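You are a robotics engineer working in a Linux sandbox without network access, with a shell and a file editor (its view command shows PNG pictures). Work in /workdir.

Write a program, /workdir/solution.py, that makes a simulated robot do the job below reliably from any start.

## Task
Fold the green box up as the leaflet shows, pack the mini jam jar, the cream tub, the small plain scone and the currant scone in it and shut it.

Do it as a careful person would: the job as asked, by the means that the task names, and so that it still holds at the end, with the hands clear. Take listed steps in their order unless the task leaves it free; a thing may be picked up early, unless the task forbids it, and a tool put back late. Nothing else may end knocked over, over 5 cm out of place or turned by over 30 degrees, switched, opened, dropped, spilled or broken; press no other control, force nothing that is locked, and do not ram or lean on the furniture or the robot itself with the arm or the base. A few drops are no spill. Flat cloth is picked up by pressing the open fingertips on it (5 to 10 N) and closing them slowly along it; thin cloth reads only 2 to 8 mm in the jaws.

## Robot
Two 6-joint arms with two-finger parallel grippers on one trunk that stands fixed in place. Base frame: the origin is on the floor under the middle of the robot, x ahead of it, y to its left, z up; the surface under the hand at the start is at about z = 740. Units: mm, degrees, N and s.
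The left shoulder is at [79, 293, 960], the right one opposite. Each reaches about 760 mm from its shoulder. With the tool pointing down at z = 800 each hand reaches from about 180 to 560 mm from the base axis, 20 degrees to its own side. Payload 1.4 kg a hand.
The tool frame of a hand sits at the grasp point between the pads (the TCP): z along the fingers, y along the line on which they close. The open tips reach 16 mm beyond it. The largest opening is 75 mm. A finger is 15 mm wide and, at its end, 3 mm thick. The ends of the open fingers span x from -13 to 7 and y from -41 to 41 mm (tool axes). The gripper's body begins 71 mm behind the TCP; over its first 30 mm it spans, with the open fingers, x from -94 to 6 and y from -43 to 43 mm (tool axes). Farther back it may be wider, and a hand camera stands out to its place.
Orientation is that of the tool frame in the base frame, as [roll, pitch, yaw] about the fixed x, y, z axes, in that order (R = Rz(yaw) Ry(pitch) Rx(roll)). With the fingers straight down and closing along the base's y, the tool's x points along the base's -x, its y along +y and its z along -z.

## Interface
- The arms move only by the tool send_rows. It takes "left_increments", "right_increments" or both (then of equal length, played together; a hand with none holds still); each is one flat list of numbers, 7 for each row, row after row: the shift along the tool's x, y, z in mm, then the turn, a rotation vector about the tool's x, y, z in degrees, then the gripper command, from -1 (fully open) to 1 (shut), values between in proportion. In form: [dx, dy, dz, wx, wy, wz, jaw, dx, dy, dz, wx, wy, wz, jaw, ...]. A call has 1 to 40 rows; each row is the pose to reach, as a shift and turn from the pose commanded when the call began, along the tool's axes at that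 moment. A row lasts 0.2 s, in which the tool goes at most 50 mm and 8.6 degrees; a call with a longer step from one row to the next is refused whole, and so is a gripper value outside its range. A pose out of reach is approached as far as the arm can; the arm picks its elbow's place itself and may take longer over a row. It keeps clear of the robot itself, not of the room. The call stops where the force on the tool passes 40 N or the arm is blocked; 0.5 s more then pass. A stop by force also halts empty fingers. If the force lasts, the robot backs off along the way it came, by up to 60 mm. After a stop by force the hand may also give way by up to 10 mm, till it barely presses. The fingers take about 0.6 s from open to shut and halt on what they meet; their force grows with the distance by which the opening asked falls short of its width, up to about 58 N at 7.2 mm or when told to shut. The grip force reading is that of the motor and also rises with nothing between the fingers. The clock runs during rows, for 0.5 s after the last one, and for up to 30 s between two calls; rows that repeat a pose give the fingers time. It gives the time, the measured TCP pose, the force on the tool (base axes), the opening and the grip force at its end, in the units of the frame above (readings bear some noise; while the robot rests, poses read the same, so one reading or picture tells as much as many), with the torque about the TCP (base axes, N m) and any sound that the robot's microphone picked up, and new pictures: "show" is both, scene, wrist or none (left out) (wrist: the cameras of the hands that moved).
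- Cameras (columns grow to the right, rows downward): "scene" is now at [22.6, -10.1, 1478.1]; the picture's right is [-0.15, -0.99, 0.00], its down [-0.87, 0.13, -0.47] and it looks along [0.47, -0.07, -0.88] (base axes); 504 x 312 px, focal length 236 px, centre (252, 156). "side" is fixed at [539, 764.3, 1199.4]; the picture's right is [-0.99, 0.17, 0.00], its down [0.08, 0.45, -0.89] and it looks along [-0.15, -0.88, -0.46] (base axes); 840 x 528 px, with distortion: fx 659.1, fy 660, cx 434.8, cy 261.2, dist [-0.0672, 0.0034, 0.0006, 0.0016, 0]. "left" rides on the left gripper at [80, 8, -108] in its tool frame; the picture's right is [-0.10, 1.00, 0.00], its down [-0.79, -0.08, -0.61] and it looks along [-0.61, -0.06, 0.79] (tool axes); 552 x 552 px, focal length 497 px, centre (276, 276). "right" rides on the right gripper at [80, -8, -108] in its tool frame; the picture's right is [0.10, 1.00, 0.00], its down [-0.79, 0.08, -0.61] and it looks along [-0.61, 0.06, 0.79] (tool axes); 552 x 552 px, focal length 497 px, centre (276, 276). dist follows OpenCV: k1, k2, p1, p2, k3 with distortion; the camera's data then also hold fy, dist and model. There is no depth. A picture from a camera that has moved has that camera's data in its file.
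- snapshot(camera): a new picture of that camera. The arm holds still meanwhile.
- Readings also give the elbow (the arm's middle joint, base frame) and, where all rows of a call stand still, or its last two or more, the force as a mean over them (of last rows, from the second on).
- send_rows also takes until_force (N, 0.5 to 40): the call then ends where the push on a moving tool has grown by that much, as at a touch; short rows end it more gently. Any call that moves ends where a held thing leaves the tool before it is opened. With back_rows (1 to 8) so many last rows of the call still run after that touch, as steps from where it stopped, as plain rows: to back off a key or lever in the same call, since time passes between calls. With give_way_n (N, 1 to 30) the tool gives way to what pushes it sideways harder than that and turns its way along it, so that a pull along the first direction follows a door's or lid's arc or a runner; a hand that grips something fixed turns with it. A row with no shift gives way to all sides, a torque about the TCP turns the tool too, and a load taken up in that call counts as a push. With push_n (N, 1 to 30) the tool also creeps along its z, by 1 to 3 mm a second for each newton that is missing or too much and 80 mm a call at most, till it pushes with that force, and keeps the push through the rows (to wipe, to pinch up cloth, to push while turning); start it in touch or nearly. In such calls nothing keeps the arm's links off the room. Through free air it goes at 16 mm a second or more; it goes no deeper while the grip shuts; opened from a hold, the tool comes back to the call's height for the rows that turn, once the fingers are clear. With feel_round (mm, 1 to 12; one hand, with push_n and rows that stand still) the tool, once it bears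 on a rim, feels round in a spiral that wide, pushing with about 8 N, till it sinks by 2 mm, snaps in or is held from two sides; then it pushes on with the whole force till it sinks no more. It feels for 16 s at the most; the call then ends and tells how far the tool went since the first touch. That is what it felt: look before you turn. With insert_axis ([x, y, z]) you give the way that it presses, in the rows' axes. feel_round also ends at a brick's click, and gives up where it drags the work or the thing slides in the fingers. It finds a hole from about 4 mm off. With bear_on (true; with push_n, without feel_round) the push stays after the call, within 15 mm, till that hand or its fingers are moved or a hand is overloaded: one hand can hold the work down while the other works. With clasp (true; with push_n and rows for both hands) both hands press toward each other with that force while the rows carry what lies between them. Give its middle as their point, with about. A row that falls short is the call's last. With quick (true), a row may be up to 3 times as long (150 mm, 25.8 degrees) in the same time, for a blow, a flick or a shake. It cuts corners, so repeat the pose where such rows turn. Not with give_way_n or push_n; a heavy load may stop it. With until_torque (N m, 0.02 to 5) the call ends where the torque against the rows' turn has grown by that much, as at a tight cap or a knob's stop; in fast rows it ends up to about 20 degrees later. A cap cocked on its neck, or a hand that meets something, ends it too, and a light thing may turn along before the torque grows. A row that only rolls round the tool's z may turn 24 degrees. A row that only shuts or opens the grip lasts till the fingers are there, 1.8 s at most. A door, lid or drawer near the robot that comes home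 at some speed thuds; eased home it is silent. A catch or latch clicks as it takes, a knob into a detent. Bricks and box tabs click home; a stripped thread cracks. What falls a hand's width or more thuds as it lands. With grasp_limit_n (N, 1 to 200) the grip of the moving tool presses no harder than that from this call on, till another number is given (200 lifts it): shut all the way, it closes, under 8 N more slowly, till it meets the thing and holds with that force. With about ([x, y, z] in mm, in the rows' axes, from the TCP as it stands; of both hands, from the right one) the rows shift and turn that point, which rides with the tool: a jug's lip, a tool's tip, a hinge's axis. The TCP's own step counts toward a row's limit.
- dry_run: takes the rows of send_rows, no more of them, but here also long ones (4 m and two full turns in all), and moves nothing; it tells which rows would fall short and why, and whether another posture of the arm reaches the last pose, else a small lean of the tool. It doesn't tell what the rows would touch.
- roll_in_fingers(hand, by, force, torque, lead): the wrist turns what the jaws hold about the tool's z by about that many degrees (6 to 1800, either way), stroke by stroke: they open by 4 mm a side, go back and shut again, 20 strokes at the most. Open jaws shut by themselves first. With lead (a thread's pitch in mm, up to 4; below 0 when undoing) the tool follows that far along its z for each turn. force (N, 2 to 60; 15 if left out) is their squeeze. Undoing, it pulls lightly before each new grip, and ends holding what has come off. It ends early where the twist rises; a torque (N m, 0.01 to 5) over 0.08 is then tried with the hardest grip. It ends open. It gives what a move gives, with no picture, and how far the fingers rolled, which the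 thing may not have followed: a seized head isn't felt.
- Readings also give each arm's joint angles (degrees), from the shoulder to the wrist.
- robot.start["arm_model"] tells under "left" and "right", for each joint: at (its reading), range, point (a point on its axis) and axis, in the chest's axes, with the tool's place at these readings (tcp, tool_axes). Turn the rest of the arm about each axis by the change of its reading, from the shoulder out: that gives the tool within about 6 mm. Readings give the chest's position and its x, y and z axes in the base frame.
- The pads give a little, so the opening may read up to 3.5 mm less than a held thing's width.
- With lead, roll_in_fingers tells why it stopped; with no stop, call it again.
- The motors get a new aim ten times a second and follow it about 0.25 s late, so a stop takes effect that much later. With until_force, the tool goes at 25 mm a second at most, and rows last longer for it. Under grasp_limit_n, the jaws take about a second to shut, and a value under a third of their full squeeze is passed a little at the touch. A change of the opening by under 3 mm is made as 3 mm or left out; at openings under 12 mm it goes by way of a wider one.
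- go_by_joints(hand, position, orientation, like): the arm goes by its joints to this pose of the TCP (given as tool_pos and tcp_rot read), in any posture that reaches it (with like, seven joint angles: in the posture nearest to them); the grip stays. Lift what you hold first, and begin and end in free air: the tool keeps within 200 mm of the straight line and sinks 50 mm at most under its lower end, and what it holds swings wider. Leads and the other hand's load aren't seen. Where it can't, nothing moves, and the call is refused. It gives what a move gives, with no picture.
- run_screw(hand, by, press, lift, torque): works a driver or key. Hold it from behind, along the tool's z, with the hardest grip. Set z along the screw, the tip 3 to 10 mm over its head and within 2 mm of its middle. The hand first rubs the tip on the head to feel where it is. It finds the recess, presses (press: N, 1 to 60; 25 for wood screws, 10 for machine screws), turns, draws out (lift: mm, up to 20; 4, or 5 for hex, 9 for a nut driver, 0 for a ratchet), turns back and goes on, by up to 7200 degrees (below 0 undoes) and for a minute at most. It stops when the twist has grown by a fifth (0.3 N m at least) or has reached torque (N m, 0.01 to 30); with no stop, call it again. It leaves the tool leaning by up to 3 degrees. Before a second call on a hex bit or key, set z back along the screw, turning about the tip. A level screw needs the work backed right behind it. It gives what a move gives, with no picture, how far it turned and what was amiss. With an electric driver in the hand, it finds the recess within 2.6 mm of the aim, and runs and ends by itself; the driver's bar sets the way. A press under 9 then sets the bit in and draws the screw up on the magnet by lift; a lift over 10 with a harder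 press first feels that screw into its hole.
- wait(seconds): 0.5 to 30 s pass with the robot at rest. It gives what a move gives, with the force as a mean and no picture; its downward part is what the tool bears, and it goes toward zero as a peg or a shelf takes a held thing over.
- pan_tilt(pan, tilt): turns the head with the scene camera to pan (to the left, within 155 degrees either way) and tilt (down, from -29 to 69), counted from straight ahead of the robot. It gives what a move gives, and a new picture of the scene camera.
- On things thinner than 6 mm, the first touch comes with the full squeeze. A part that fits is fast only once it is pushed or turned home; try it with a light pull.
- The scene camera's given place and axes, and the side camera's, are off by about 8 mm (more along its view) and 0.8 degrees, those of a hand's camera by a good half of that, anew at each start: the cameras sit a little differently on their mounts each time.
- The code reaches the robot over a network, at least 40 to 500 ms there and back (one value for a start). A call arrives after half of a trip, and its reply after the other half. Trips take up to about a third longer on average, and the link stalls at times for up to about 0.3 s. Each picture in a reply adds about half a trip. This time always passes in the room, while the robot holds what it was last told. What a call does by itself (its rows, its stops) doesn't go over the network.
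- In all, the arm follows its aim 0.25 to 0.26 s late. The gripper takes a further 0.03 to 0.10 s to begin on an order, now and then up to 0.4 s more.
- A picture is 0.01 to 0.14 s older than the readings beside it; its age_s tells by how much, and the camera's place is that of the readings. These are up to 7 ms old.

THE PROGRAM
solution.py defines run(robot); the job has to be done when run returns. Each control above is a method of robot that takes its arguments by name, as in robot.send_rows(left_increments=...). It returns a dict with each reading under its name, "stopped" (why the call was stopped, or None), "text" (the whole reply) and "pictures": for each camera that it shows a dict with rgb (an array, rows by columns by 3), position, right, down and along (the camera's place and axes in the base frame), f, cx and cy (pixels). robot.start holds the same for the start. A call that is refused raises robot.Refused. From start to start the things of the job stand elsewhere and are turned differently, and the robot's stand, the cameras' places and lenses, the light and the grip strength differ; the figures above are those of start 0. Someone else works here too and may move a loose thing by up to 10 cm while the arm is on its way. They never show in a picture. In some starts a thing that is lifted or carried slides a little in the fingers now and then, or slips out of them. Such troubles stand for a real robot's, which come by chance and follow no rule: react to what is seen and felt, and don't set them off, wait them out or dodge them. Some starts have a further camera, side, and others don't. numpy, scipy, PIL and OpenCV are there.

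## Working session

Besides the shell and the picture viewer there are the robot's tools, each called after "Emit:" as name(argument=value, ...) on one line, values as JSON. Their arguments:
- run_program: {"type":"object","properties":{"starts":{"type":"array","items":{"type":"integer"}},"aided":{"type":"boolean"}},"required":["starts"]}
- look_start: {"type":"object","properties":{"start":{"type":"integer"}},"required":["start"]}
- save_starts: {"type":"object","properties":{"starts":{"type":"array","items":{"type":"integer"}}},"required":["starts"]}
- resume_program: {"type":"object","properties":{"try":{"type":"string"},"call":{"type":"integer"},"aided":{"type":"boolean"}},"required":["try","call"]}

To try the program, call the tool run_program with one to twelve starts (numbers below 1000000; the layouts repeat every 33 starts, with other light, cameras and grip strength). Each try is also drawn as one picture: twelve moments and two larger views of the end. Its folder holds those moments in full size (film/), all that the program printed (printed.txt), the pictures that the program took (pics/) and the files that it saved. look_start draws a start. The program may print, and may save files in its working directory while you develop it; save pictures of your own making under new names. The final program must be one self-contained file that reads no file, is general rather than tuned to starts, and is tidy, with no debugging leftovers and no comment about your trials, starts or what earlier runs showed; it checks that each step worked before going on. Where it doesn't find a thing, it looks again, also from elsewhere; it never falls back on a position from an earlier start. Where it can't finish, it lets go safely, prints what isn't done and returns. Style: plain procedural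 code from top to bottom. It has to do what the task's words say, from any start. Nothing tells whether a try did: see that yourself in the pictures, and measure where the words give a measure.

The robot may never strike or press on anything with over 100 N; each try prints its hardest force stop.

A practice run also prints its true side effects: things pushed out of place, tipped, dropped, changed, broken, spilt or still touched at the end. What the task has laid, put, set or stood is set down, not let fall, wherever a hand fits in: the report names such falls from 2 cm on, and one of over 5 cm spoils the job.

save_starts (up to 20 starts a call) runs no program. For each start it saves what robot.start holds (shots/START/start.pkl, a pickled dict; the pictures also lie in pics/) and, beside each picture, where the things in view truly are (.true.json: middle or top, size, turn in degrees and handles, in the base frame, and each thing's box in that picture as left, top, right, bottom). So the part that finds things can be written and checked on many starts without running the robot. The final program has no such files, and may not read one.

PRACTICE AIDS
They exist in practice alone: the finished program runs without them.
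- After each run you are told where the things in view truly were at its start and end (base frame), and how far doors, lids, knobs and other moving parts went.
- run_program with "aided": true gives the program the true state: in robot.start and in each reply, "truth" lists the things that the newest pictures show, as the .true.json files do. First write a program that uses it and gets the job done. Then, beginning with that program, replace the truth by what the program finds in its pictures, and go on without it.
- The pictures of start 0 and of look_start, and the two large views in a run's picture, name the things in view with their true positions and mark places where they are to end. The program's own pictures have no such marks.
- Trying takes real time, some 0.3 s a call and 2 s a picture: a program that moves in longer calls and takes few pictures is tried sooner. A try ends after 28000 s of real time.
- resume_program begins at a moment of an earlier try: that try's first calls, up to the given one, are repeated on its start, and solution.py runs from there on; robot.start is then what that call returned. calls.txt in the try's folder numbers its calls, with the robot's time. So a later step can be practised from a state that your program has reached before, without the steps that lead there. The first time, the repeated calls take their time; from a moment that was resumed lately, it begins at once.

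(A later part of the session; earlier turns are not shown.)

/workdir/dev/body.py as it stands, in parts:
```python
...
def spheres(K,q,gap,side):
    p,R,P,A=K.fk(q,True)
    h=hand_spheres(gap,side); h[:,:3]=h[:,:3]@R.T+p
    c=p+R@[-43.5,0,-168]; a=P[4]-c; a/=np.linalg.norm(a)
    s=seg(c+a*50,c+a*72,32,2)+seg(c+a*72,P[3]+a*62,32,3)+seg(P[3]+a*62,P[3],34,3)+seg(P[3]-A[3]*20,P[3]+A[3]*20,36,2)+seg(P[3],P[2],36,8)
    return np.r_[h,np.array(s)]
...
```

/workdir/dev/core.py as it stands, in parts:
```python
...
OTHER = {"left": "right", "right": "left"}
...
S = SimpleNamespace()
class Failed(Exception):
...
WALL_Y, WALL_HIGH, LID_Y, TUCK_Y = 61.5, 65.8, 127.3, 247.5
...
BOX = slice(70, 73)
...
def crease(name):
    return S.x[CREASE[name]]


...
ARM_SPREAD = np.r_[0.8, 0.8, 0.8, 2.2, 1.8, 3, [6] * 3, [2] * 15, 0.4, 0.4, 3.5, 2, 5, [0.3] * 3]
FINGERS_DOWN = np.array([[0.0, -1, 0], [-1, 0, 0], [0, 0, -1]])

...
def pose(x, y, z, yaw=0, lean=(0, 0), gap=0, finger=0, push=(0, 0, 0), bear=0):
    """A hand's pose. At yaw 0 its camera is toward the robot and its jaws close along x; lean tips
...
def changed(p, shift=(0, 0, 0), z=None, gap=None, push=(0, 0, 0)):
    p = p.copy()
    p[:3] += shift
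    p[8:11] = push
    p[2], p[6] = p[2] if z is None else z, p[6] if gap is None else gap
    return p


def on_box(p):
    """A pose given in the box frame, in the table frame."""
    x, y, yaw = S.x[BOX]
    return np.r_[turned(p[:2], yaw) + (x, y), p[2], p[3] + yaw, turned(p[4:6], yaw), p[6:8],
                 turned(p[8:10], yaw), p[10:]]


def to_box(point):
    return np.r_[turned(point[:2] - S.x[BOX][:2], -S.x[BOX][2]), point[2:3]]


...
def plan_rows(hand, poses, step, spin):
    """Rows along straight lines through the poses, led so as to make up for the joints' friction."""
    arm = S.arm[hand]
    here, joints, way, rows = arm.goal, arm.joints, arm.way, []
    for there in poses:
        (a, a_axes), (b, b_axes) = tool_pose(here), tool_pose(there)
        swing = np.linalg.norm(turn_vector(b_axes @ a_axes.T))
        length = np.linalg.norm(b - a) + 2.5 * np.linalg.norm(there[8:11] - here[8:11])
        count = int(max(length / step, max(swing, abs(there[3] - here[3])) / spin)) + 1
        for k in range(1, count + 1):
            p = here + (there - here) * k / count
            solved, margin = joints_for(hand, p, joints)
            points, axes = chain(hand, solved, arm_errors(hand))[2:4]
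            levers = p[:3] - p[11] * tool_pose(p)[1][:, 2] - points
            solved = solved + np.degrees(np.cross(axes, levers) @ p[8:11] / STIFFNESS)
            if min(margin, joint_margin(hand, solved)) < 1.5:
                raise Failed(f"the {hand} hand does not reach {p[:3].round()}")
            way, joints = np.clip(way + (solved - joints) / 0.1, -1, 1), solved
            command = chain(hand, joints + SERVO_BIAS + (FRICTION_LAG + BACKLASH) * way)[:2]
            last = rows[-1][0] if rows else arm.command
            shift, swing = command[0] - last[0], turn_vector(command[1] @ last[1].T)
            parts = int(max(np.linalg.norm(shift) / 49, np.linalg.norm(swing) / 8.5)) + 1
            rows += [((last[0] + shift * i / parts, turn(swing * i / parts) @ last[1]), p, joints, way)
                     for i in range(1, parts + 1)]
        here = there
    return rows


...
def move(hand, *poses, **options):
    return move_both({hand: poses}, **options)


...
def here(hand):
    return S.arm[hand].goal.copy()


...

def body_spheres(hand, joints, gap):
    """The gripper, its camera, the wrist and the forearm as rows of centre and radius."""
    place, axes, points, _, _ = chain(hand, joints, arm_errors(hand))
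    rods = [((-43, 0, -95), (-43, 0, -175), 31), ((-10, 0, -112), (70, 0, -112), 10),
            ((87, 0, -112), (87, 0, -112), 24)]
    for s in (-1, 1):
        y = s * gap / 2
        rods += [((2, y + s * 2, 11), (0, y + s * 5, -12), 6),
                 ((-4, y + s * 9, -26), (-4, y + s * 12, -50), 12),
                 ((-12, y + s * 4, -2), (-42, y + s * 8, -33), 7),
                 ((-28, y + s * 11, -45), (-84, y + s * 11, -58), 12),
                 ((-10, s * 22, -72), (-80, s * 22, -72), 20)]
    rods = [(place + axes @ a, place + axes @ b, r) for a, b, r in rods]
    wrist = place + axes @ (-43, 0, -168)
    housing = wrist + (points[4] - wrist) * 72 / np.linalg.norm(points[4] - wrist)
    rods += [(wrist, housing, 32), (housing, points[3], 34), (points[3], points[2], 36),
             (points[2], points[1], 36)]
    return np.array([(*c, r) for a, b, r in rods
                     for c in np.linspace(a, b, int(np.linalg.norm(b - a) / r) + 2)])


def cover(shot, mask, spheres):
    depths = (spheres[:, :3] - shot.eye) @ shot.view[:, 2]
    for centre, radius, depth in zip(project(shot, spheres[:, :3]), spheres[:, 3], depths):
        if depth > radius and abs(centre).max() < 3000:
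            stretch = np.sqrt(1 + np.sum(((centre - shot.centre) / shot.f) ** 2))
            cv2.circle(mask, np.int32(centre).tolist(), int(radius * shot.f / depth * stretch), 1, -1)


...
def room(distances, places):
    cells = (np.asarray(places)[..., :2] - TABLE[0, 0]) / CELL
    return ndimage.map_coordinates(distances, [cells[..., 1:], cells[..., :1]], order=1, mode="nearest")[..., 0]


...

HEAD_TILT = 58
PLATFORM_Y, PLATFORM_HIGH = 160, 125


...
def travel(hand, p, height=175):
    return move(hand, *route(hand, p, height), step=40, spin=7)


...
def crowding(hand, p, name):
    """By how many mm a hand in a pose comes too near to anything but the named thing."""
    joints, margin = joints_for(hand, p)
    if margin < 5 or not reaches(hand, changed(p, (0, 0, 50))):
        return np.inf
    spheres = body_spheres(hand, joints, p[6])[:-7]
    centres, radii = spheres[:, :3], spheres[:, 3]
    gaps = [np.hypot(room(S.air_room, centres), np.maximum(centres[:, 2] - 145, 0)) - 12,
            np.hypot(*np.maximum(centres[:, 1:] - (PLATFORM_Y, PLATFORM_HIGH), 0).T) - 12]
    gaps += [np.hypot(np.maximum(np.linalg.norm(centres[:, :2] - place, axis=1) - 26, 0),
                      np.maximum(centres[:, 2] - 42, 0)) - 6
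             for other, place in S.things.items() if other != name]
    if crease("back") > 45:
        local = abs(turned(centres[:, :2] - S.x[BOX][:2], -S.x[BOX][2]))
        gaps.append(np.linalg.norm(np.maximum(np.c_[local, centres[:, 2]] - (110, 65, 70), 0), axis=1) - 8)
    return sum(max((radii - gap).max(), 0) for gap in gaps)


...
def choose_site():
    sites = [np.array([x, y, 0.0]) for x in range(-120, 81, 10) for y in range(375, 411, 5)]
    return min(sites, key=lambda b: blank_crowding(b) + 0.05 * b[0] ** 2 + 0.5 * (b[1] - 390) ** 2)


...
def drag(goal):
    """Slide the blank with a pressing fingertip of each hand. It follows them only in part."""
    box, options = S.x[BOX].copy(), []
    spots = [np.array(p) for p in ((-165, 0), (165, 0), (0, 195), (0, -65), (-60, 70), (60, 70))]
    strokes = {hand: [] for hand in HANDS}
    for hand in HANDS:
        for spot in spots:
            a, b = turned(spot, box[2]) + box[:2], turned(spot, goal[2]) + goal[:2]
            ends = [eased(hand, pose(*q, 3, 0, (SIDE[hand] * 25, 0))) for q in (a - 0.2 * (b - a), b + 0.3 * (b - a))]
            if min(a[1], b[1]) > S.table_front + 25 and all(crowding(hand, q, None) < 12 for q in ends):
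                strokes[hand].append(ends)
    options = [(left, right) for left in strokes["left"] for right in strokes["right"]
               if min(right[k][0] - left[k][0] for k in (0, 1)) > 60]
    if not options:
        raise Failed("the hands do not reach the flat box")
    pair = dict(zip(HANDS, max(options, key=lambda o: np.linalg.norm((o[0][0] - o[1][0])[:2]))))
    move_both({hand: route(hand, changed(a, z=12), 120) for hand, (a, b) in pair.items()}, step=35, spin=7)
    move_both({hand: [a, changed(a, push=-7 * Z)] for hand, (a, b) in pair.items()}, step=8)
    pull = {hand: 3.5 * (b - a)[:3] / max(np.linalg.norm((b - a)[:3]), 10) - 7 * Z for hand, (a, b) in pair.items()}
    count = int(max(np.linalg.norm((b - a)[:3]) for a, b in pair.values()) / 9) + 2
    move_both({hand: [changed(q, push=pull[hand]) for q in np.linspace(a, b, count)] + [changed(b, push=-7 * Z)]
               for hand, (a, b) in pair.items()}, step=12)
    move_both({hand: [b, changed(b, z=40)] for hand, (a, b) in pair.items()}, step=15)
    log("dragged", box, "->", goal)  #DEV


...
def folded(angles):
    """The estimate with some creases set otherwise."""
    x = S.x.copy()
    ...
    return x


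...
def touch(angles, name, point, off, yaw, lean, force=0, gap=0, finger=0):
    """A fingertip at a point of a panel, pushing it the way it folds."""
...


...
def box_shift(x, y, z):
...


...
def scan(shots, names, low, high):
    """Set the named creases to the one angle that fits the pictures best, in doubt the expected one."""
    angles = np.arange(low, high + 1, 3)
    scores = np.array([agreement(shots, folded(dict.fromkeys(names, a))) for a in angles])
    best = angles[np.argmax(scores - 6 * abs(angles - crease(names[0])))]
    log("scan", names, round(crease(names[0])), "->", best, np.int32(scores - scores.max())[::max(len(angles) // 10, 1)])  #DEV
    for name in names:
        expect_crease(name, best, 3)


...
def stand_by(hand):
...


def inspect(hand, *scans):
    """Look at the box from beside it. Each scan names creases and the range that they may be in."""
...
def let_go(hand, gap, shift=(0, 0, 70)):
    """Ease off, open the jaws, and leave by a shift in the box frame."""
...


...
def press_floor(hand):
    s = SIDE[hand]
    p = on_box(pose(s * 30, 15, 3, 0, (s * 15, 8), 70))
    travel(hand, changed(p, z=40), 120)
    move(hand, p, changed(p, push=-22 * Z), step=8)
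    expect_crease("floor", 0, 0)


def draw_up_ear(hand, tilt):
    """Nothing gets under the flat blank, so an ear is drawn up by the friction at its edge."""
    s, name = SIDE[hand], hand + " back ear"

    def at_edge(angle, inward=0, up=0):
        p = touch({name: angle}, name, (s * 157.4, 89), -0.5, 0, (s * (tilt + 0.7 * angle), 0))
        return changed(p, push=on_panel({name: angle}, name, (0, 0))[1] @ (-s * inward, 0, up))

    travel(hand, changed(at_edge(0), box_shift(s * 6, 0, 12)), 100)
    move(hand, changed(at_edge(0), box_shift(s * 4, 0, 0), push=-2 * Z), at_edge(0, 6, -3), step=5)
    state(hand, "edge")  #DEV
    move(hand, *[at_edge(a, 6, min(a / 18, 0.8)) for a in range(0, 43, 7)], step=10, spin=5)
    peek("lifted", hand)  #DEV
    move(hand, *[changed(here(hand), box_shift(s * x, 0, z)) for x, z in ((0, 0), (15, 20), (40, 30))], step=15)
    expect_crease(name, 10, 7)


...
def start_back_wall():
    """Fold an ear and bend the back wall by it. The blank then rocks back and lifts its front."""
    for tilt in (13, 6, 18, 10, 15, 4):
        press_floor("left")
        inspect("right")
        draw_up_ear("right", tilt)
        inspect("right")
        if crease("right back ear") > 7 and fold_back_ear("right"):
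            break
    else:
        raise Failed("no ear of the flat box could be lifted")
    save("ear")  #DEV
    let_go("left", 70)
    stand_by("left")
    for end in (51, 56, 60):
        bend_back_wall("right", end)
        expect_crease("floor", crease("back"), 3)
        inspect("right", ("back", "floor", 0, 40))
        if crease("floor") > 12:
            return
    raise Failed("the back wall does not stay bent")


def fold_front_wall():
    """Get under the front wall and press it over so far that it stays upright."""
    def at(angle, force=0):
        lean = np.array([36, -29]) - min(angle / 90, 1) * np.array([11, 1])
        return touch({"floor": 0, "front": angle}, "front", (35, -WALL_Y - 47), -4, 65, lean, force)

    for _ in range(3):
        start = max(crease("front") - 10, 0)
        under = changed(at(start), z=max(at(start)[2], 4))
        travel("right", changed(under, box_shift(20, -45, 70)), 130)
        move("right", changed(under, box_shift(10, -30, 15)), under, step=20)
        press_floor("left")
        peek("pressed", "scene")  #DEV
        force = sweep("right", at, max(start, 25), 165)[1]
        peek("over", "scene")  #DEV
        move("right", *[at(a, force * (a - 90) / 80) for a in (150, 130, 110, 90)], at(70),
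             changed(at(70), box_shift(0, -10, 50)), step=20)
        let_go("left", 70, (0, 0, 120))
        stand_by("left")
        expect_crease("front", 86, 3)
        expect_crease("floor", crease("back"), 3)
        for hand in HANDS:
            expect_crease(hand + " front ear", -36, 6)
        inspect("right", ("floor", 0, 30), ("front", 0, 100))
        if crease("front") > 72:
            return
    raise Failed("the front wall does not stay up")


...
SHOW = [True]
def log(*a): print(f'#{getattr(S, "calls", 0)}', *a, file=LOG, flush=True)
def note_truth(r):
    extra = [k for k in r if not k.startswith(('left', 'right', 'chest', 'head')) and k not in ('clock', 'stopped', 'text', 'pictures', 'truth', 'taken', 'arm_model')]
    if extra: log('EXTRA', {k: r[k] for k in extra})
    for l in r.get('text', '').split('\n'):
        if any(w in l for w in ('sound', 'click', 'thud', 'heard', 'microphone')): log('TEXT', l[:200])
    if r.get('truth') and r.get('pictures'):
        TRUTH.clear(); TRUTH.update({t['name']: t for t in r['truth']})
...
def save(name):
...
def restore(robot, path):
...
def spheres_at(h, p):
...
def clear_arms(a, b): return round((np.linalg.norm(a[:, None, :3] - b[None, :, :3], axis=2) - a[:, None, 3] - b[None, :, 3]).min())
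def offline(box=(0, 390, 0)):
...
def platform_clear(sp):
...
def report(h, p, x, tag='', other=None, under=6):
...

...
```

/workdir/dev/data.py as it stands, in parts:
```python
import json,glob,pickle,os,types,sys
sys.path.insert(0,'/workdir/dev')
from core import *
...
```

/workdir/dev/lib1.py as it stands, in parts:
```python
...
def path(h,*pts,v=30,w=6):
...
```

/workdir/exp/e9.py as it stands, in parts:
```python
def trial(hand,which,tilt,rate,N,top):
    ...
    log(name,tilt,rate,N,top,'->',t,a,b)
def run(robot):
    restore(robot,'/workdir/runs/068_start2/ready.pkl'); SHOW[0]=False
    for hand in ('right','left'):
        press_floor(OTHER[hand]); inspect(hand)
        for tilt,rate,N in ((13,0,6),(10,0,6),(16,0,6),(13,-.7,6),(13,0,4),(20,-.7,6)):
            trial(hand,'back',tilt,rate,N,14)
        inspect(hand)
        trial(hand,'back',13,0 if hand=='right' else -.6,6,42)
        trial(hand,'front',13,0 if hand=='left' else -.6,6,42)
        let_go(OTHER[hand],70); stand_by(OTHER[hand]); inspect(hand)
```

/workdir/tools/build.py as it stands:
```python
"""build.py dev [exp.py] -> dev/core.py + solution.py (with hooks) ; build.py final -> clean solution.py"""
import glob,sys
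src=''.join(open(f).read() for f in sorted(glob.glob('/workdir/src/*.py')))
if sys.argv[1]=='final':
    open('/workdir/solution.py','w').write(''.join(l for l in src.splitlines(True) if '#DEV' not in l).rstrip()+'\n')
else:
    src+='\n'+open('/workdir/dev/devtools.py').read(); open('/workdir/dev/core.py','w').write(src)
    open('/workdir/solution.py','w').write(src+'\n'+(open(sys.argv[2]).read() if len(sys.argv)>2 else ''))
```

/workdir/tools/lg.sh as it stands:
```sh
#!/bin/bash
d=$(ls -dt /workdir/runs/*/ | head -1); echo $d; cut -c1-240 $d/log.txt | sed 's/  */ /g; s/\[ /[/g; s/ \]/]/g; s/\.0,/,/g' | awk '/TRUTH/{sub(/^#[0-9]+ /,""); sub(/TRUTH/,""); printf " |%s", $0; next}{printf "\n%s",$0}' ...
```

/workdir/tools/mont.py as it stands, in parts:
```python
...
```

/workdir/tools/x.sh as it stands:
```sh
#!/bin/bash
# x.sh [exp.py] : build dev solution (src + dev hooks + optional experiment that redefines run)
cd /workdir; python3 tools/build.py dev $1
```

Emit:
resume_program(try="068_start2", call=72, aided=true)

```text
start 2: the program ran to its end; ended at 368 s after 105 calls; force stops 0; side effects: none; picture: runs/070_start2/film.png
truly, at the start (base frame, mm): green box middle [388.0, -44.0, 742.0], turned -90.0 degrees; mini jam jar middle [568.0, -282.0, 761.0], turned -25.0 degrees; green box inside top [392.0, -44.0, 743.0], turned -90.0 degrees; cream tub middle [515.0, -431.0, 757.0], turned -10.0 degrees; small plain scone middle [658.0, 192.0, 758.0], turned 87.0 degrees; currant scone middle [363.0, 282.0, 758.0], turned 44.0 degrees; green box right front ear middle [295.0, -171.0, 742.0], turned to -0.0 degrees (shut 90.0, open 0.0); green box left front ear middle [295.0, 84.0, 742.0], turned to -0.0 degrees (shut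 90.0, open 0.0); green box right outer wall middle [389.0, -180.0, 742.0], turned to 0.0 degrees (shut 90.0, open 0.0); green box right wall top middle [389.0, -216.0, 742.0], turned to -0.0 degrees (shut 90.0, open 0.0); green box right inner wall middle [389.0, -252.0, 742.0], turned to -0.0 degrees (shut 90.0, open 0.0); green box front wall middle [294.0, -44.0, 742.0], turned to -0.0 degrees (shut 90.0, open 0.0); green box left outer wall middle [388.0, 93.0, 742.0], turned to 0.0 degrees (shut 90.0, open 0.0); green box right back ear middle [482.0, -171.0, 742.0], turned to -0.0 degrees (shut 90.0, open 0.0); green box left wall top middle [388.0, 129.0, 742.0], turned to -0.0 degrees (shut 90.0, open 0.0); green box left inner wall middle [388.0, 165.0, 742.0], turned to -0.0 degrees (shut 90.0, open 0.0)
truly, at the end (base frame, mm): green box middle [387.0, -8.0, 741.0], turned -90.0 degrees; mini jam jar middle [395.0, -437.0, 761.0], turned -49.0 degrees; green box inside top [391.0, -8.0, 743.0], turned -90.0 degrees; cream tub middle [515.0, -431.0, 757.0], turned -10.0 degrees; small plain scone middle [658.0, 192.0, 758.0], turned 87.0 degrees; currant scone middle [298.0, 464.0, 758.0], turned 128.0 degrees; green box left inner wall middle [389.0, 201.0, 742.0], turned to -0.0 degrees (shut 90.0, open 0.0); green box right inner wall middle [386.0, -216.0, 742.0], turned to 0.0 degrees (shut 90.0, open 0.0); green box left wall top middle [388.0, 165.0, 742.0], turned to 0.3 degrees (shut 90.0, open 0.0); green box right wall top middle [386.0, -181.0, 742.0], turned to 0.2 degrees (shut 90.0, open 0.0); green box left outer wall middle [388.0, 129.0, 742.0], turned to 0.1 degrees (shut 90.0, open 0.0); green box right outer wall middle [387.0,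 -144.0, 742.0], turned to 0.0 degrees (shut 90.0, open 0.0); green box left front ear middle [295.0, 120.0, 745.0], turned to 7.8 degrees (shut 90.0, open 0.0); green box right front ear middle [294.0, -135.0, 743.0], turned to 2.2 degrees (shut 90.0, open 0.0); green box left back ear middle [481.0, 118.0, 749.0], turned to 15.2 degrees (shut 90.0, open 0.0); green box right back ear middle [480.0, -135.0, 747.0], turned to 12.1 degrees (shut 90.0, open 0.0)
truly, parts that move: green box right front ear turns from 90 (shut) to 0 (open) degrees: -0 at the start, -0 to 2.2 on the way, 2.2 at the end; green box left front ear turns from 90 (shut) to 0 (open) degrees: -0 at the start, -0 to 7.8 on the way, 7.8 at the end; green box right outer wall turns from 90 (shut) to 0 (open) degrees: 0 at the start, 0 to 0.1 on the way, 0 at the end; green box right wall top turns from 90 (shut) to 0 (open) degrees: -0 at the start, -0 to 0.2 on the way, 0.2 at the end; green box right inner wall turns from 90 (shut) to 0 (open) degrees: -0 at the start, -0 to -0 on the way, 0 at the end; green box front wall turns from 90 (shut) to 0 (open) degrees: -0 at the start, -0 to -0 on the way, 0 at the end; green box left outer wall turns from 90 (shut) to 0 (open) degrees: 0 at the start, 0 to 0.2 on the way, 0.1 at the end; green box right back ear turns from 90 (shut) to 0 (open) degrees: -0 at the start, -0 to 33.8 on the way, 12.1 at the end
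```

```bash
cd /workdir; tools/lg.sh | cut -c1-200
```

```text
/workdir/runs/070_start2/
#77 CMP [2. 391.2 0.1] d[-6. 3.2 0.1]
#82 right back ear 13 0 6 14 -> 10.8 [155.1 88.8 1.3] [153.6 89.2 12.]
#87 right back ear 10 0 6 14 -> 9.8 [154.7 88.9 1.2] [153.9 89.1 9.1]
#92 right back ear 16 0 6 14 -> 13.3 [154.9 89.3 1.4] [153.1 89.4 14.3]
#97 right back ear 13 -0.7 6 14 -> 13.0 [154.6 88.2 1.2] [152.7 88.7 14.4]
#102 right back ear 13 0 4 14 -> 0.0 [155.3 89.4 1.] [153.8 89.9 13.]
#107 right back ear 20 -0.7 6 14 -> 0.3 [154.7 88.3 1.4] [123.8 86.9 12.9]
#110 CMP [1.5 391.5 0.3] d[-6.5 3.5 0.3]
#115 right back ear 13 0 6 42 -> 33.8 [155.1 89.2 0.9] [145.5 89.7 32.4]
#120 right front ear 13 -0.6 6 42 -> 2.1 [154.5 -88.8 1.4] [112.9 -77.7 34.1]
#125 CMP [0.7 391.3 0.2] d[-6.3 3.3 0.2] rFrEa=0/2 rBaEa=0/12
#129 CMP [0.7 391.4 0.1] d[-6.3 3.4 0.1] rFrEa=0/2 rBaEa=0/12
#134 left back ear 13 0 6 14 -> 11.0 [-155.3 87.2 0.9] [-153.7 87.8 11.8]
#139 left back ear 10 0 6 14 -> 11.2 [-155.4 88.3 0.8] [-153.8 88.9 11.6]
#144 left back ear 16 0 6 14 -> 11.0 [-155.1 89. 0.9] [-153.5 89.5 12.]
#149 left back ear 13 -0.7 6 14 -> 14.4 [-155. 88.6 0.6] [-152.5 89.1 15.7]
#154 left back ear 13 0 4 14 -> -0.0 [-155.4 89.4 1.] [-153.6 89.6 14.1]
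#159 left back ear 20 -0.7 6 14 -> 11.1 [-154.9 88.4 1.1] [-153.4 88.8 12.5]
#162 CMP [1.2 391.6 -0.1] d[-6.8 3.6 -0.1] rFrEa=0/2 rBaEa=0/12
#167 left back ear 13 -0.6 6 42 -> 38.9 [-155.3 87.7 0.9] [-142. 88.2 37.9]
#172 left front ear 13 0 6 42 -> 7.8 [-155.7 -90.2 1.5] [-128.8 -83.1 39.8]
#177 CMP [1. 391.3 -0.] d[-7. 4.3 -0.] lFrEa=0/8 lBaEa=0/15 rFrEa=0/2 rBaEa=0/12
```

```bash
cd /workdir; python3 - <<'E'
s=open('exp/e9.py').read()
s=s[:s.index('def run')]+'''def run(robot):
    restore(robot,'/workdir/runs/068_start2/ready.pkl'); SHOW[0]=False
    for hand in ('right','left'):
        press_floor(OTHER[hand]); move(OTHER[hand],changed(here(OTHER[hand]),push=-27*Z),step=8); inspect(hand)
        for tilt,rate,N in ((13,0,9),(13,-.6,9),(16,-.6,9),(10,-.6,9)):
            trial(hand,'front',tilt,rate,N,14)
        inspect(hand)
        trial(hand,'front',13,0 if hand=='right' else -.6,9,42)
        trial(hand,'back',13,0 if hand=='left' else -.6,9,42)
        let_go(OTHER[hand],70); stand_by(OTHER[hand]); inspect(hand)
'''
open('exp/e9.py','w').write(s)
E
tools/x.sh exp/e9.py
```

```text
(no output)
```

Emit:
resume_program(try="068_start2", call=72, aided=true)

```text
start 2: the program ran to its end; ended at 345 s after 87 calls; force stops 0; side effects: none; picture: runs/071_start2/film.png
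truly, at the start (base frame, mm): green box middle [388.0, -44.0, 742.0], turned -90.0 degrees; mini jam jar middle [568.0, -282.0, 761.0], turned -25.0 degrees; green box inside top [392.0, -44.0, 743.0], turned -90.0 degrees; cream tub middle [515.0, -431.0, 757.0], turned -10.0 degrees; small plain scone middle [658.0, 192.0, 758.0], turned 87.0 degrees; currant scone middle [363.0, 282.0, 758.0], turned 44.0 degrees; green box right front ear middle [295.0, -171.0, 742.0], turned to -0.0 degrees (shut 90.0, open 0.0); green box left front ear middle [295.0, 84.0, 742.0], turned to -0.0 degrees (shut 90.0, open 0.0); green box right outer wall middle [389.0, -180.0, 742.0], turned to 0.0 degrees (shut 90.0, open 0.0); green box right wall top middle [389.0, -216.0, 742.0], turned to -0.0 degrees (shut 90.0, open 0.0); green box right inner wall middle [389.0, -252.0, 742.0], turned to -0.0 degrees (shut 90.0, open 0.0); green box front wall middle [294.0, -44.0, 742.0], turned to -0.0 degrees (shut 90.0, open 0.0); green box left outer wall middle [388.0, 93.0, 742.0], turned to 0.0 degrees (shut 90.0, open 0.0); green box right back ear middle [482.0, -171.0, 742.0], turned to -0.0 degrees (shut 90.0, open 0.0); green box left wall top middle [388.0, 129.0, 742.0], turned to -0.0 degrees (shut 90.0, open 0.0); green box left inner wall middle [388.0, 165.0, 742.0], turned to -0.0 degrees (shut 90.0, open 0.0)
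truly, at the end (base frame, mm): green box middle [378.0, -9.0, 741.0], turned -89.0 degrees; mini jam jar middle [395.0, -437.0, 761.0], turned -49.0 degrees; green box inside top [382.0, -9.0, 743.0], turned -89.0 degrees; cream tub middle [515.0, -431.0, 757.0], turned -10.0 degrees; small plain scone middle [658.0, 192.0, 758.0], turned 87.0 degrees; currant scone middle [298.0, 464.0, 758.0], turned 128.0 degrees; green box left inner wall middle [374.0, 200.0, 742.0], turned to -0.0 degrees (shut 90.0, open 0.0); green box right inner wall middle [382.0, -218.0, 742.0], turned to 0.0 degrees (shut 90.0, open 0.0); green box left wall top middle [374.0, 164.0, 742.0], turned to -0.0 degrees (shut 90.0, open 0.0); green box right wall top middle [381.0, -182.0, 742.0], turned to 0.1 degrees (shut 90.0, open 0.0); green box left outer wall middle [375.0, 128.0, 742.0], turned to 0.5 degrees (shut 90.0, open 0.0); green box right outer wall middle [380.0, -145.0, 742.0], turned to 0.0 degrees (shut 90.0, open 0.0); green box left front ear middle [282.0, 116.0, 748.0], turned to 13.9 degrees (shut 90.0, open 0.0); green box right front ear middle [287.0, -138.0, 743.0], turned to 2.9 degrees (shut 90.0, open 0.0); green box left back ear middle [468.0, 120.0, 745.0], turned to 6.7 degrees (shut 90.0, open 0.0); green box right back ear middle [473.0, -134.0, 748.0], turned to 13.8 degrees (shut 90.0, open 0.0)
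truly, parts that move: green box right front ear turns from 90 (shut) to 0 (open) degrees: -0 at the start, -0 to 14.6 on the way, 2.9 at the end; green box left front ear turns from 90 (shut) to 0 (open) degrees: -0 at the start, -0 to 36.7 on the way, 13.9 at the end; green box right outer wall turns from 90 (shut) to 0 (open) degrees: 0 at the start, 0 to 0.5 on the way, 0 at the end; green box right wall top turns from 90 (shut) to 0 (open) degrees: -0 at the start, -0 to 0.2 on the way, 0.1 at the end; green box right inner wall turns from 90 (shut) to 0 (open) degrees: -0 at the start, -0 to -0 on the way, 0 at the end; green box front wall turns from 90 (shut) to 0 (open) degrees: -0 at the start, -0 to 0.3 on the way, 0 at the end; green box left outer wall turns from 90 (shut) to 0 (open) degrees: 0 at the start, 0 to 0.8 on the way, 0.5 at the end; green box right back ear turns from 90 (shut) to 0 (open) degrees: -0 at the start, -0 to 36.5 on the way, 13.8 at the end
```

```bash
cd /workdir; tools/lg.sh | cut -c1-200
```

```text
/workdir/runs/071_start2/
#78 CMP [2. 391.2 0.1] d[-6. 3.2 0.1]
#83 right front ear 13 0 9 14 -> 14.2 [152.7 -88.7 1.6] [150.4 -89.5 15.5]
#88 right front ear 13 -0.6 9 14 -> 13.5 [151.7 -88.9 1.4] [149. -90.3 14.9]
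#93 right front ear 16 -0.6 9 14 -> 14.6 [151.1 -86.9 1.5] [148. -87.9 15.9]
#98 right front ear 10 -0.6 9 14 -> 0.8 [149.5 -85.9 1.8] [110.6 -70.6 23.8]
#101 CMP [-1. 388.6 -1.9] d[-6. 3.6 0.1]
#106 right front ear 13 0 9 42 -> 2.8 [154. -87.1 1.5] [118.4 -77.9 41.5]
#111 right back ear 13 -0.6 9 42 -> 36.5 [154.5 88.6 1.] [142.1 89.2 35.6]
#116 CMP [-1.5 387.5 -2.3] d[-6.5 3.5 0.7] rFrEa=0/3 rBaEa=0/14
#121 CMP [-2.2 387.9 -2.3] d[-7.2 3.9 0.7] rFrEa=0/3 rBaEa=0/14
#126 left front ear 13 0 9 14 -> 14.4 [-154. -92.2 1.5] [-150.7 -93.1 15.9]
#131 left front ear 13 -0.6 9 14 -> 0.9 [-152.5 -89.7 1.8] [-116.4 -75.4 23.5]
#136 left front ear 16 -0.6 9 14 -> 13.6 [-150.2 -88.1 1.6] [-147.5 -88.8 15.3]
#141 left front ear 10 -0.6 9 14 -> 0.8 [-148.8 -88.3 2.1] [-111.7 -73.4 23.7]
#144 CMP [1.7 384.1 0.3] d[-6.3 4.1 0.3] rFrEa=0/3 rBaEa=0/14
#149 left front ear 13 -0.6 9 42 -> 36.7 [-154.2 -90.8 1.8] [-138.9 -94.6 36.8]
#154 left back ear 13 0 9 42 -> 24.6 [-154.8 86.5 1.6] [-149.3 87.3 25.1]
#159 CMP [2.4 381.7 1.4] d[-6.6 3.7 0.4] lFrEa=0/14 lBaEa=0/7 rFrEa=0/3 rBaEa=0/14
```

```bash
cd /workdir; rm -f view/a.png; python3 tools/mont.py view/a.png 2 0.9 runs/069_start2/fit/129_right.jpg runs/069_start2/fit/141_right.jpg
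```

```text
(no output)
```

View /workdir/view/a.png

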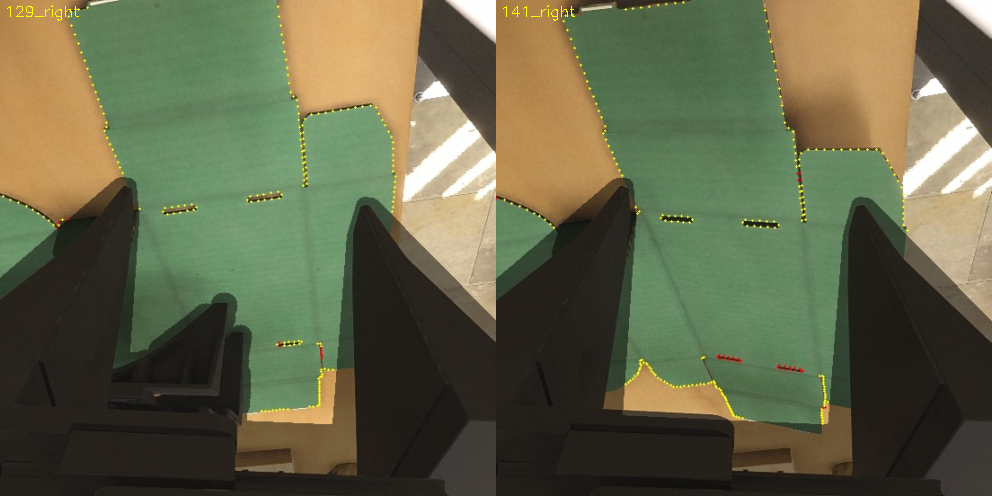

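```bash
cd /workdir; python3 - <<'E'
import re
def sub(f,a,b,n=1):
    s=open(f).read(); assert s.count(a)>=1,(f,a); open(f,'w').write(s.replace(a,b) if n==0 else s.replace(a,b,n))
g='src/g_fold.py'
sub(g,'(s * (tilt + 0.7 * angle), 0))','(s * (tilt - 0.6 * angle), 0))')
sub(g,'''push=-2 * Z), at_edge(0, 6, -3), step=5)''','''push=-4 * Z), at_edge(0, 6.5, -6), step=5)''')
sub(g,'[at_edge(a, 6, min(a / 18, 0.8))','[at_edge(a, 6.5, min(a / 18, 0.8))')
sub(g,'for tilt in (13, 6, 18, 10, 15, 4):','for tilt in (14, 12, 16, 13, 15, 11, 17, 14):')
sub(g,'push=-22 * Z','push=-25 * Z')
sub(g,'scores - 6 * abs(angles - crease(names[0]))','scores - np.minimum(80 * abs(angles - crease(names[0])), 1200)')
sub(g,'''        travel("right", changed(under, box_shift(20, -45, 70)), 130)
        move("right", changed(under, box_shift(10, -30, 15)), under, step=20)''','''        travel("right", changed(under, box_shift(20, -24, 55)), 130)
        move("right", changed(under, box_shift(10, -14, 15)), under, step=20)''')
sub(g,'''        press_floor("left")
        inspect("right")
        draw_up_ear("right", tilt)
        inspect("right")
''','''        draw_up_ear("right", tilt)
        inspect("right")
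''')
sub(g,'''    for tilt in (14''','''    press_floor("left")
    inspect("right")
    for tilt in (14''')
f='src/f_carry.py'
sub(f,'for y in range(375, 411, 5)]','for y in range(395, 411, 5)]')
sub(f,'(b[1] - 390)','(b[1] - 400)')
sub(f,'''HEAD_TILT = 58
PLATFORM_Y, PLATFORM_HIGH = 160, 125
''','''HEAD_TILT = 58
''')
sub(f,'''    gaps = [np.hypot(room(S.air_room, centres), np.maximum(centres[:, 2] - 145, 0)) - 12,
            np.hypot(*np.maximum(centres[:, 1:] - (PLATFORM_Y, PLATFORM_HIGH), 0).T) - 12]''','''    if platform_room(spheres) < 12:
        return np.inf
    gaps = [np.hypot(room(S.air_room, centres), np.maximum(centres[:, 2] - 145, 0)) - 12]''')
sub(f,'''    spheres = body_spheres(hand, joints, p[6])[:-7]
    centres, radii = spheres[:, :3], spheres[:, 3]''','''    spheres = body_spheres(hand, joints, p[6])
    centres, radii = spheres[:-7, :3], spheres[:-7, 3]''')
sub(f,'    box, options = S.x[BOX].copy(), []\n','    box = S.x[BOX].copy()\n')
# move body_spheres to the arm section
s=open('src/d_see.py').read(); a=s.index('def body_spheres'); b=s.index('def cover(')
body=s[a:b]; open('src/d_see.py','w').write(s[:a]+s[b:])
open('src/b_model.py','a').write(body+'''def platform_room(spheres):
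    """How far a hand and its forearm are from the platform that the robot stands on."""
    beyond = np.maximum(spheres[:-7, 1:3] - (PLATFORM_Y, PLATFORM_HIGH), 0)
    return (np.linalg.norm(beyond, axis=1) - spheres[:-7, 3]).min()


''')
sub('src/b_model.py','FINGERS_DOWN = np','PLATFORM_Y, PLATFORM_HIGH = 160, 125\nFINGERS_DOWN = np')
sub('src/c_move.py','''        here = there
    return rows''','''        here = there
        note_room(hand, there)  #DEV
    return rows''')
open('dev/devtools.py','a').write('''
def note_room(h, p):
    sp = spheres_at(h, p)[0]; a = platform_clear(sp); b = clear_arms(sp, spheres_at(OTHER[h], S.arm[OTHER[h]].goal)[0])
    if a < 12 or b < 10: log('TIGHT', h, 'platform', a, 'arms', b, p[:7])
''')
sub('dev/devtools.py',"'taken', 'arm_model')","'taken', 'arm_model', 'stops so far')")
E
tail -22 src/b_model.py | head -8; cat > exp/e9.py <<'E'
def run(robot):
    restore(robot,'/workdir/runs/068_start2/ready.pkl'); SHOW[0]=False; start_back_wall(); save('back'); fold_front_wall(); save('front')
E
tools/x.sh exp/e9.py; cat > /tmp/t.py <<'E'
import sys; sys.path.insert(0,'/workdir/dev')
from core import *
offline((0,386,0))
def at(angle, force=0,L=(36,-29),yaw=65):
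    lean = np.array(L) - min(angle / 90, 1) * np.array([11, 1])
    return touch({"floor": 0, "front": angle}, "front", (35, -WALL_Y - 47), -4, yaw, lean, force)
x=folded({'floor':18,'back':18,'right back ear':90})
for L,yaw in (((36,-29),65),((40,-22),75),((42,-15),85)):
  u=changed(at(0,0,L,yaw),z=4)
  for sh in ((20,-24,55),(10,-14,15),(0,0,0)): report('right',changed(u,sh),x,f'{L} {sh}')
  for a in (20,38,60,90,130,165): report('right',at(a,0,L,yaw),folded({'back':18,'front':a,'right back ear':90}),f'   {a}',spheres_at('left',on_box(pose(-30,15,3,0,(-15,8),70)))[0],under=2)
E
python3 /tmp/t.py
```

```text
    for s in (-1, 1):
        y = s * gap / 2
        rods += [((2, y + s * 2, 11), (0, y + s * 5, -12), 6),
                 ((-4, y + s * 9, -26), (-4, y + s * 12, -50), 12),
                 ((-12, y + s * 4, -2), (-42, y + s * 8, -33), 7),
                 ((-28, y + s * 11, -45), (-84, y + s * 11, -58), 12),
                 ((-10, s * 22, -72), (-80, s * 22, -72), 20)]
    rods = [(place + axes @ a, place + axes @ b, r) for a, b, r in rods]
(36, -29) (20, -24, 55) j14 pl-8  
(36, -29) (10, -14, 15) j16 pl22  finger/Fr:2 tip/Fr:2
(36, -29) (0, 0, 0) j19 pl27  root/Fr:-8 finger/Fr:-5 camera/table:0 plate/rFrEa:2 plate/Fr:3 tip/Fr:5
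   20 j21 pl34 arm67 tip/Fr:-3 finger/Fr:1
   38 j24 pl20 arm60 tip/Fr:-4 finger/Fr:-1
   60 j28 pl31 arm50 tip/Fr:-4 finger/Fr:-1
   90 j35 pl52 arm33 tip/Fr:-1
   130 j39 pl83 arm22 tip/Fr:0
   165 j42 pl100 arm18 tip/Fr:0
(40, -22) (20, -24, 55) j15 pl15  
(40, -22) (10, -14, 15) j16 pl34  finger/Fr:2 tip/Fr:2 root/Fr:3
(40, -22) (0, 0, 0) j20 pl39  root/Fr:-11 finger/Fr:-5 plate/Fr:0 camera/table:2 plate/rFrEa:2 root/rFrEa:2 tip/Fr:5
   20 j22 pl46 arm68 tip/Fr:-3 finger/Fr:1
   38 j24 pl44 arm60 tip/Fr:-4 finger/Fr:-1
   60 j29 pl55 arm51 tip/Fr:-4 finger/Fr:-2
   90 j36 pl76 arm37 tip/Fr:0
   130 j41 pl108 arm25 tip/Fr:0
   165 j43 pl125 arm24 tip/Fr:0
(42, -15) (20, -24, 55) j17 pl31  
(42, -15) (10, -14, 15) j18 pl41  root/Fr:-2 finger/Fr:-1 tip/Fr:3
(42, -15) (0, 0, 0) j22 pl52  root/Fr:-12 finger/Fr:-5 plate/Fr:0 root/rFrEa:3 plate/rFrEa:4 camera/table:5 tip/Fr:5
   20 j24 pl56 arm67 tip/Fr:-2
   38 j27 pl62 arm61 tip/Fr:-3 finger/Fr:-1
   60 j31 pl74 arm51 tip/Fr:-4 finger/Fr:-2
   90 j38 pl96 arm36 tip/Fr:0
   130 j44 pl127 arm28 tip/Fr:0
   165 j46 pl143 arm29 tip/Fr:-1
```

```bash
cd /workdir; cat > tools/sub.py <<'E'
def sub(f,a,b,n=1):
    f=f if '/' in f else [p for p in __import__('glob').glob('/workdir/src/*.py') if p.split('/')[-1][0]==f][0]
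    s=open(f).read(); assert s.count(a)>=1,(f,a); assert n==0 or s.count(a)==1,('ambiguous',a); open(f,'w').write(s.replace(a,b))
E
python3 - <<'E'
import sys; sys.path.insert(0,'tools'); from sub import sub
sub('g','np.array([36, -29]) - min(angle / 90, 1) * np.array([11, 1])','np.array([38, -21]) - min(angle / 90, 1) * np.array([12, 8])')
sub('g','-4, 65, lean, force)','-4, 72, lean, force)')
sub('g','box_shift(20, -24, 55)','box_shift(20, -22, 55)')
E
tools/x.sh exp/e9.py
```

```text
(no output)
```

Emit:
resume_program(try="068_start2", call=72, aided=true)

```text
start 2: the program crashed; ended at 356 s after 91 calls; force stops 0; side effects: none; picture: runs/072_start2/film.png
truly, at the start (base frame, mm): green box middle [388.0, -44.0, 742.0], turned -90.0 degrees; mini jam jar middle [568.0, -282.0, 761.0], turned -25.0 degrees; green box inside top [392.0, -44.0, 743.0], turned -90.0 degrees; cream tub middle [515.0, -431.0, 757.0], turned -10.0 degrees; small plain scone middle [658.0, 192.0, 758.0], turned 87.0 degrees; currant scone middle [363.0, 282.0, 758.0], turned 44.0 degrees; green box right front ear middle [295.0, -171.0, 742.0], turned to -0.0 degrees (shut 90.0, open 0.0); green box left front ear middle [295.0, 84.0, 742.0], turned to -0.0 degrees (shut 90.0, open 0.0); green box right outer wall middle [389.0, -180.0, 742.0], turned to 0.0 degrees (shut 90.0, open 0.0); green box right wall top middle [389.0, -216.0, 742.0], turned to -0.0 degrees (shut 90.0, open 0.0); green box right inner wall middle [389.0, -252.0, 742.0], turned to -0.0 degrees (shut 90.0, open 0.0); green box front wall middle [294.0, -44.0, 742.0], turned to -0.0 degrees (shut 90.0, open 0.0); green box left outer wall middle [388.0, 93.0, 742.0],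 turned to 0.0 degrees (shut 90.0, open 0.0); green box right back ear middle [482.0, -171.0, 742.0], turned to -0.0 degrees (shut 90.0, open 0.0); green box left wall top middle [388.0, 129.0, 742.0], turned to -0.0 degrees (shut 90.0, open 0.0); green box left inner wall middle [388.0, 165.0, 742.0], turned to -0.0 degrees (shut 90.0, open 0.0)
truly, at the end (base frame, mm): green box middle [412.0, -6.0, 742.0], turned -91.0 degrees; mini jam jar middle [395.0, -437.0, 761.0], turned -49.0 degrees; green box inside top [416.0, -6.0, 743.0], turned -91.0 degrees; cream tub middle [515.0, -431.0, 757.0], turned -10.0 degrees; small plain scone middle [658.0, 192.0, 758.0], turned 87.0 degrees; currant scone middle [298.0, 464.0, 758.0], turned 128.0 degrees; green box right inner wall middle [410.0, -215.0, 742.0], turned to 0.0 degrees (shut 90.0, open 0.0); green box left inner wall middle [415.0, 203.0, 742.0], turned to 0.0 degrees (shut 90.0, open 0.0); green box right wall top middle [411.0, -179.0, 742.0], turned to 0.2 degrees (shut 90.0, open 0.0); green box left wall top middle [414.0, 167.0, 742.0], turned to 0.3 degrees (shut 90.0, open 0.0); green box right outer wall middle [411.0, -142.0, 742.0], turned to 0.0 degrees (shut 90.0, open 0.0); green box left outer wall middle [414.0, 131.0, 742.0], turned to 0.0 degrees (shut 90.0, open 0.0); green box right front ear middle [318.0, -132.0, 742.0], turned to 0.2 degrees (shut 90.0, open 0.0); green box left front ear middle [321.0, 123.0, 742.0], turned to 0.1 degrees (shut 90.0, open 0.0); green box right back ear middle [495.0, -107.0, 777.0], turned to 89.3 degrees (shut 90.0, open 0.0); green box left back ear middle [506.0, 121.0, 751.0], turned to 0.0 degrees (shut 90.0, open 0.0)
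truly, parts that move: green box right front ear turns from 90 (shut) to 0 (open) degrees: -0 at the start, -0 to 0.2 on the way, 0.2 at the end; green box left front ear turns from 90 (shut) to 0 (open) degrees: -0 at the start, -0 to 0.1 on the way, 0.1 at the end; green box right outer wall turns from 90 (shut) to 0 (open) degrees: 0 at the start, 0 to 0.2 on the way, 0 at the end; green box right wall top turns from 90 (shut) to 0 (open) degrees: -0 at the start, -0 to 0.2 on the way, 0.2 at the end; green box right inner wall turns from 90 (shut) to 0 (open) degrees: -0 at the start, -0 to -0 on the way, 0 at the end; green box front wall turns from 90 (shut) to 0 (open) degrees: -0 at the start, -0 to 0.9 on the way, 0 at the end; green box left outer wall turns from 90 (shut) to 0 (open) degrees: 0 at the start, 0 to 0.2 on the way, 0 at the end; green box right back ear turns from 90 (shut) to 0 (open) degrees: -0 at the start, -0 to 172 on the way, 89.3 at the end
Traceback (most recent call last):
  File "solution.py", line 1732, in run
    restore(robot,'/workdir/runs/068_start2/ready.pkl'); SHOW[0]=False; start_back_wall(); save('back'); fold_front_wall(); save('front')
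                                                                                                         ~~~~~~~~~~~~~~~^^
  File "solution.py", line 1425, in fold_front_wall
    raise Failed("the front wall does not stay up")
<run_path>.Failed: the front wall does not stay up
```

```bash
cd /workdir; tools/lg.sh | cut -c1-200
```

```text
/workdir/runs/072_start2/
#77 CMP [2.1 391.3 0.1] d[-5.9 3.3 0.1]
#79 edge r tip [155. 90.7 1.1] err [-2.4 1.7 0.1] F [7.1 0.9 6.8] gap 0.0  |lifted  rBaEa=40 (8, 388, 741, 0, 0)
#85 CMP [1.8 391.3 0.1] d[-6.2 3.3 0.1] rBaEa=16? |flat  rBaEa=172 (8, 388, 741, 0, 0)
#93 scan ['right back ear'] 90 -> 90 [-5172 -5152 -4781 -4060 -3136 -2301 -1670 -998 -464 -17 0]
#93 CMP [1.8 391.6 0.1] d[-6.2 3.6 0.1] rBaEa=92/94
#93 SAVED ear
#98 ear r tip [100.8 99.3 30.7] err [1.2 -2.2 -3.8] F [-1.1 0.6 0.3] gap 2.2  |swung  Ba=50 rBaEa=90 (13, 381, 741, 0, 0)
#105 scan ['back', 'floor'] 20 -> 18 [-19287 -16995 -14395 -10866 -7690 -4139 0 -292 -4923 -11022 -16403 -22837 -28661 -35567]
#105 CMP [4.1 390.9 0.] d[-6.9 3.9 0.] Fl=18 Ba=18? rBaEa=91
#105 SAVED back |pressed  Ba=18 Fr=1 rBaEa=89 (6, 410, 741, 0, 0)
#111 sweep 38 lag -9.2 force 0.8 [29.7 -93. 33.1]
#112 sweep 62 lag -9.7 force 0.8 [31.6 -79.5 47.5]
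#113 sweep 87 lag -6.5 force 0.8 [33.2 -61.8 51.3]
#114 sweep 108 lag -4.8 force 0.8 [34.9 -45.6 49.1]
#115 sweep 127 lag -2.3 force 0.8 [34.5 -33.4 42.5]
#116 sweep 142 lag -1.4 force 0.8 [35.9 -25.7 32.4]
#117 sweep 157 lag -1.7 force 0.8 [36.4 -20.8 21.]
#118 sweep 165 lag -0.4 force 0.4 [34.8 -17.7 16.9] |over  Ba=18 Fr=1 rBaEa=89 (6, 410, 741, 0, 0)
#125 scan ['floor'] 18 -> 0 [0 -1500 -4131 -7543 -10031 -13272 -16257 -19913 -22997 -28210 -32754]
#125 scan ['front'] 86 -> 39 [-8061 -7533 -5852 -3697 -1040 -381 -2332 -4924 -5868 -5858 -7330 -8755]
#125 CMP [-0.2 412.2 0.2] d[-6.2 2.2 0.2] Fr=26? Ba=18? lFrEa=-30/0 rFrEa=-29/0 rBaEa=91/89 |pressed  Ba=18 Fr=1 rBaEa=89 (6, 410, 741, 0, 0)
#131 sweep 38 lag -8.8 force 0.8 [30.8 -93.1 32.6]
#132 sweep 62 lag -9.4 force 0.8 [32.4 -79.3 45.9]
#133 sweep 86 lag -8.4 force 0.8 [33.8 -60.6 51.1]
#134 sweep 109 lag -4.6 force 0.8 [34.8 -44.5 49.1]
#135 sweep 128 lag -2.6 force 0.8 [36. -32.5 41.3]
#136 sweep 144 lag -2.5 force 0.8 [36.4 -23.8 30.7]
#137 sweep 160 lag -2.1 force 0.8 [37.7 -19. 18.8] |over  Ba=18 Fr=1 rBaEa=89 (6, 410, 741, 0, 0)
#144 scan ['floor'] 18 -> 0 [0 -452 -2496 -6478 -10205 -15581 -21327 -27349 -34018 -40729 -47741]
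#144 scan ['front'] 86 -> 15 [-1502 -706 -4 -1825 -4737 -7627 -11208 -15057 -15962 -16753 -19141 -20972]
#144 CMP [-0.5 413.1 0.2] d[-6.5 3.1 0.2] Fr=7? Ba=18? lFrEa=-28/0 rFrEa=-29/0 rBaEa=91/89 |pressed  Ba=17 rBaEa=89 (5, 413, 741, -1, 0)
#150 sweep 38 lag -9.4 force 0.8 [30.9 -92.1 32.7]
#151 sweep 62 lag -9.3 force 0.8 [33.7 -79.4 46.9]
#152 sweep 87 lag -9.2 force 0.8 [33.3 -59.4 51.4]
#153 sweep 111 lag -4.7 force 0.8 [33.9 -43. 49.1]
#154 sweep 130 lag -1.7 force 0.8 [36.1 -32.1 41.]
#155 sweep 145 lag -1.9 force 0.8 [36.5 -23.7 31.]
#156 sweep 160 lag -2.1 force 0.8 [36.6 -17.8 19.4] |over  Ba=17 rBaEa=89 (5, 413, 741, -1, 0)
#163 scan ['floor'] 18 -> 0 [0 -1037 -3925 -7297 -10640 -15420 -20857 -26756 -32858 -39403 -46902]
#163 scan ['front'] 86 -> 15 [-1710 -923 -625 -1669 -4541 -6975 -10660 -14498 -14990 -16212 -18606 -20432]
#163 CMP [-0.7 415.5 -0.2] d[-6.7 3.5 0.8] Fr=6? Ba=18? lFrEa=-28/0 rFrEa=-28/0 rBaEa=91/89
                                                                                                         ~~~~~~~~~~~~~~~^^
  File "solution.py", line 1425, in fold_front_wall
    raise Failed("the front wall does not stay up")
<run_path>.Failed: the front wall does not stay up
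```

```bash
cd /workdir; cat > /tmp/t.py <<'E'
import sys; sys.path.insert(0,'/workdir/dev')
from core import *
offline((0,390,0))
def at(angle, force=0):
    gap, x, y = (np.interp(angle, (25, 90, 150), v) for v in ((60, 40, 0), (24, 26, 26), (-33, -30, -29)))
    return touch({"floor": 0, "front": angle}, "front", (38, -WALL_Y - 47), -2, 88, (x, y), force, gap, -1)
x=folded({'floor':18,'back':18,'right back ear':90})
u=at(25); print(to_box(u[:3]))
L=spheres_at('left',on_box(pose(-30,15,3,0,(-15,8),70)))[0]
for sh in ((0,-30,110),(0,-32,45),(0,-25,25),(0,-12,10),(0,0,0)): report('right',changed(u,sh),x,f'{sh}',under=12)
for f in (22,14,10): report('right',u,folded({'floor':f,'back':18}),f'floor {f}',under=12)
for a in (25,38,60,75,90,110,130,150,165): report('right',at(a),folded({'back':18,'front':a,'right back ear':90}),f'   {a}',L,under=6)
E
python3 /tmp/t.py
```

```text
[  38.  -104.9   19.6]
(0, -30, 110) j36 pl59  
(0, -32, 45) j28 pl31  
(0, -25, 25) j28 pl32  
(0, -12, 10) j28 pl44  tip/Fr:9 finger/Fr:10
(0, 0, 0) j29 pl48  tip/Fr:4 finger/Fr:5 tip/Fl:5 root/Fr:8
floor 22 j29 pl48  tip/Fl:0 tip/Fr:0 finger/Fr:7
floor 14 j29 pl48  finger/Fr:-3 tip/Fr:-2 root/Fr:5 tip/Fl:10
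floor 10 j29 pl48  tip/Fr:-4 finger/Fr:-2
   25 j29 pl48 arm39 tip/Fr:-3 finger/Fr:2
   38 j30 pl58 arm39 tip/Fr:-4 finger/Fr:1
   60 j32 pl74 arm38 tip/Fr:-1 finger/Fr:2
   75 j34 pl86 arm37 tip/Fr:0
   90 j35 pl97 arm35 tip/Fr:0
   110 j37 pl103 arm30 tip/Fr:0
   130 j38 pl105 arm25 tip/Fr:-2
   150 j39 pl103 arm23 tip/Fr:-1
   165 j40 pl103 arm26 tip/Fr:-1
```

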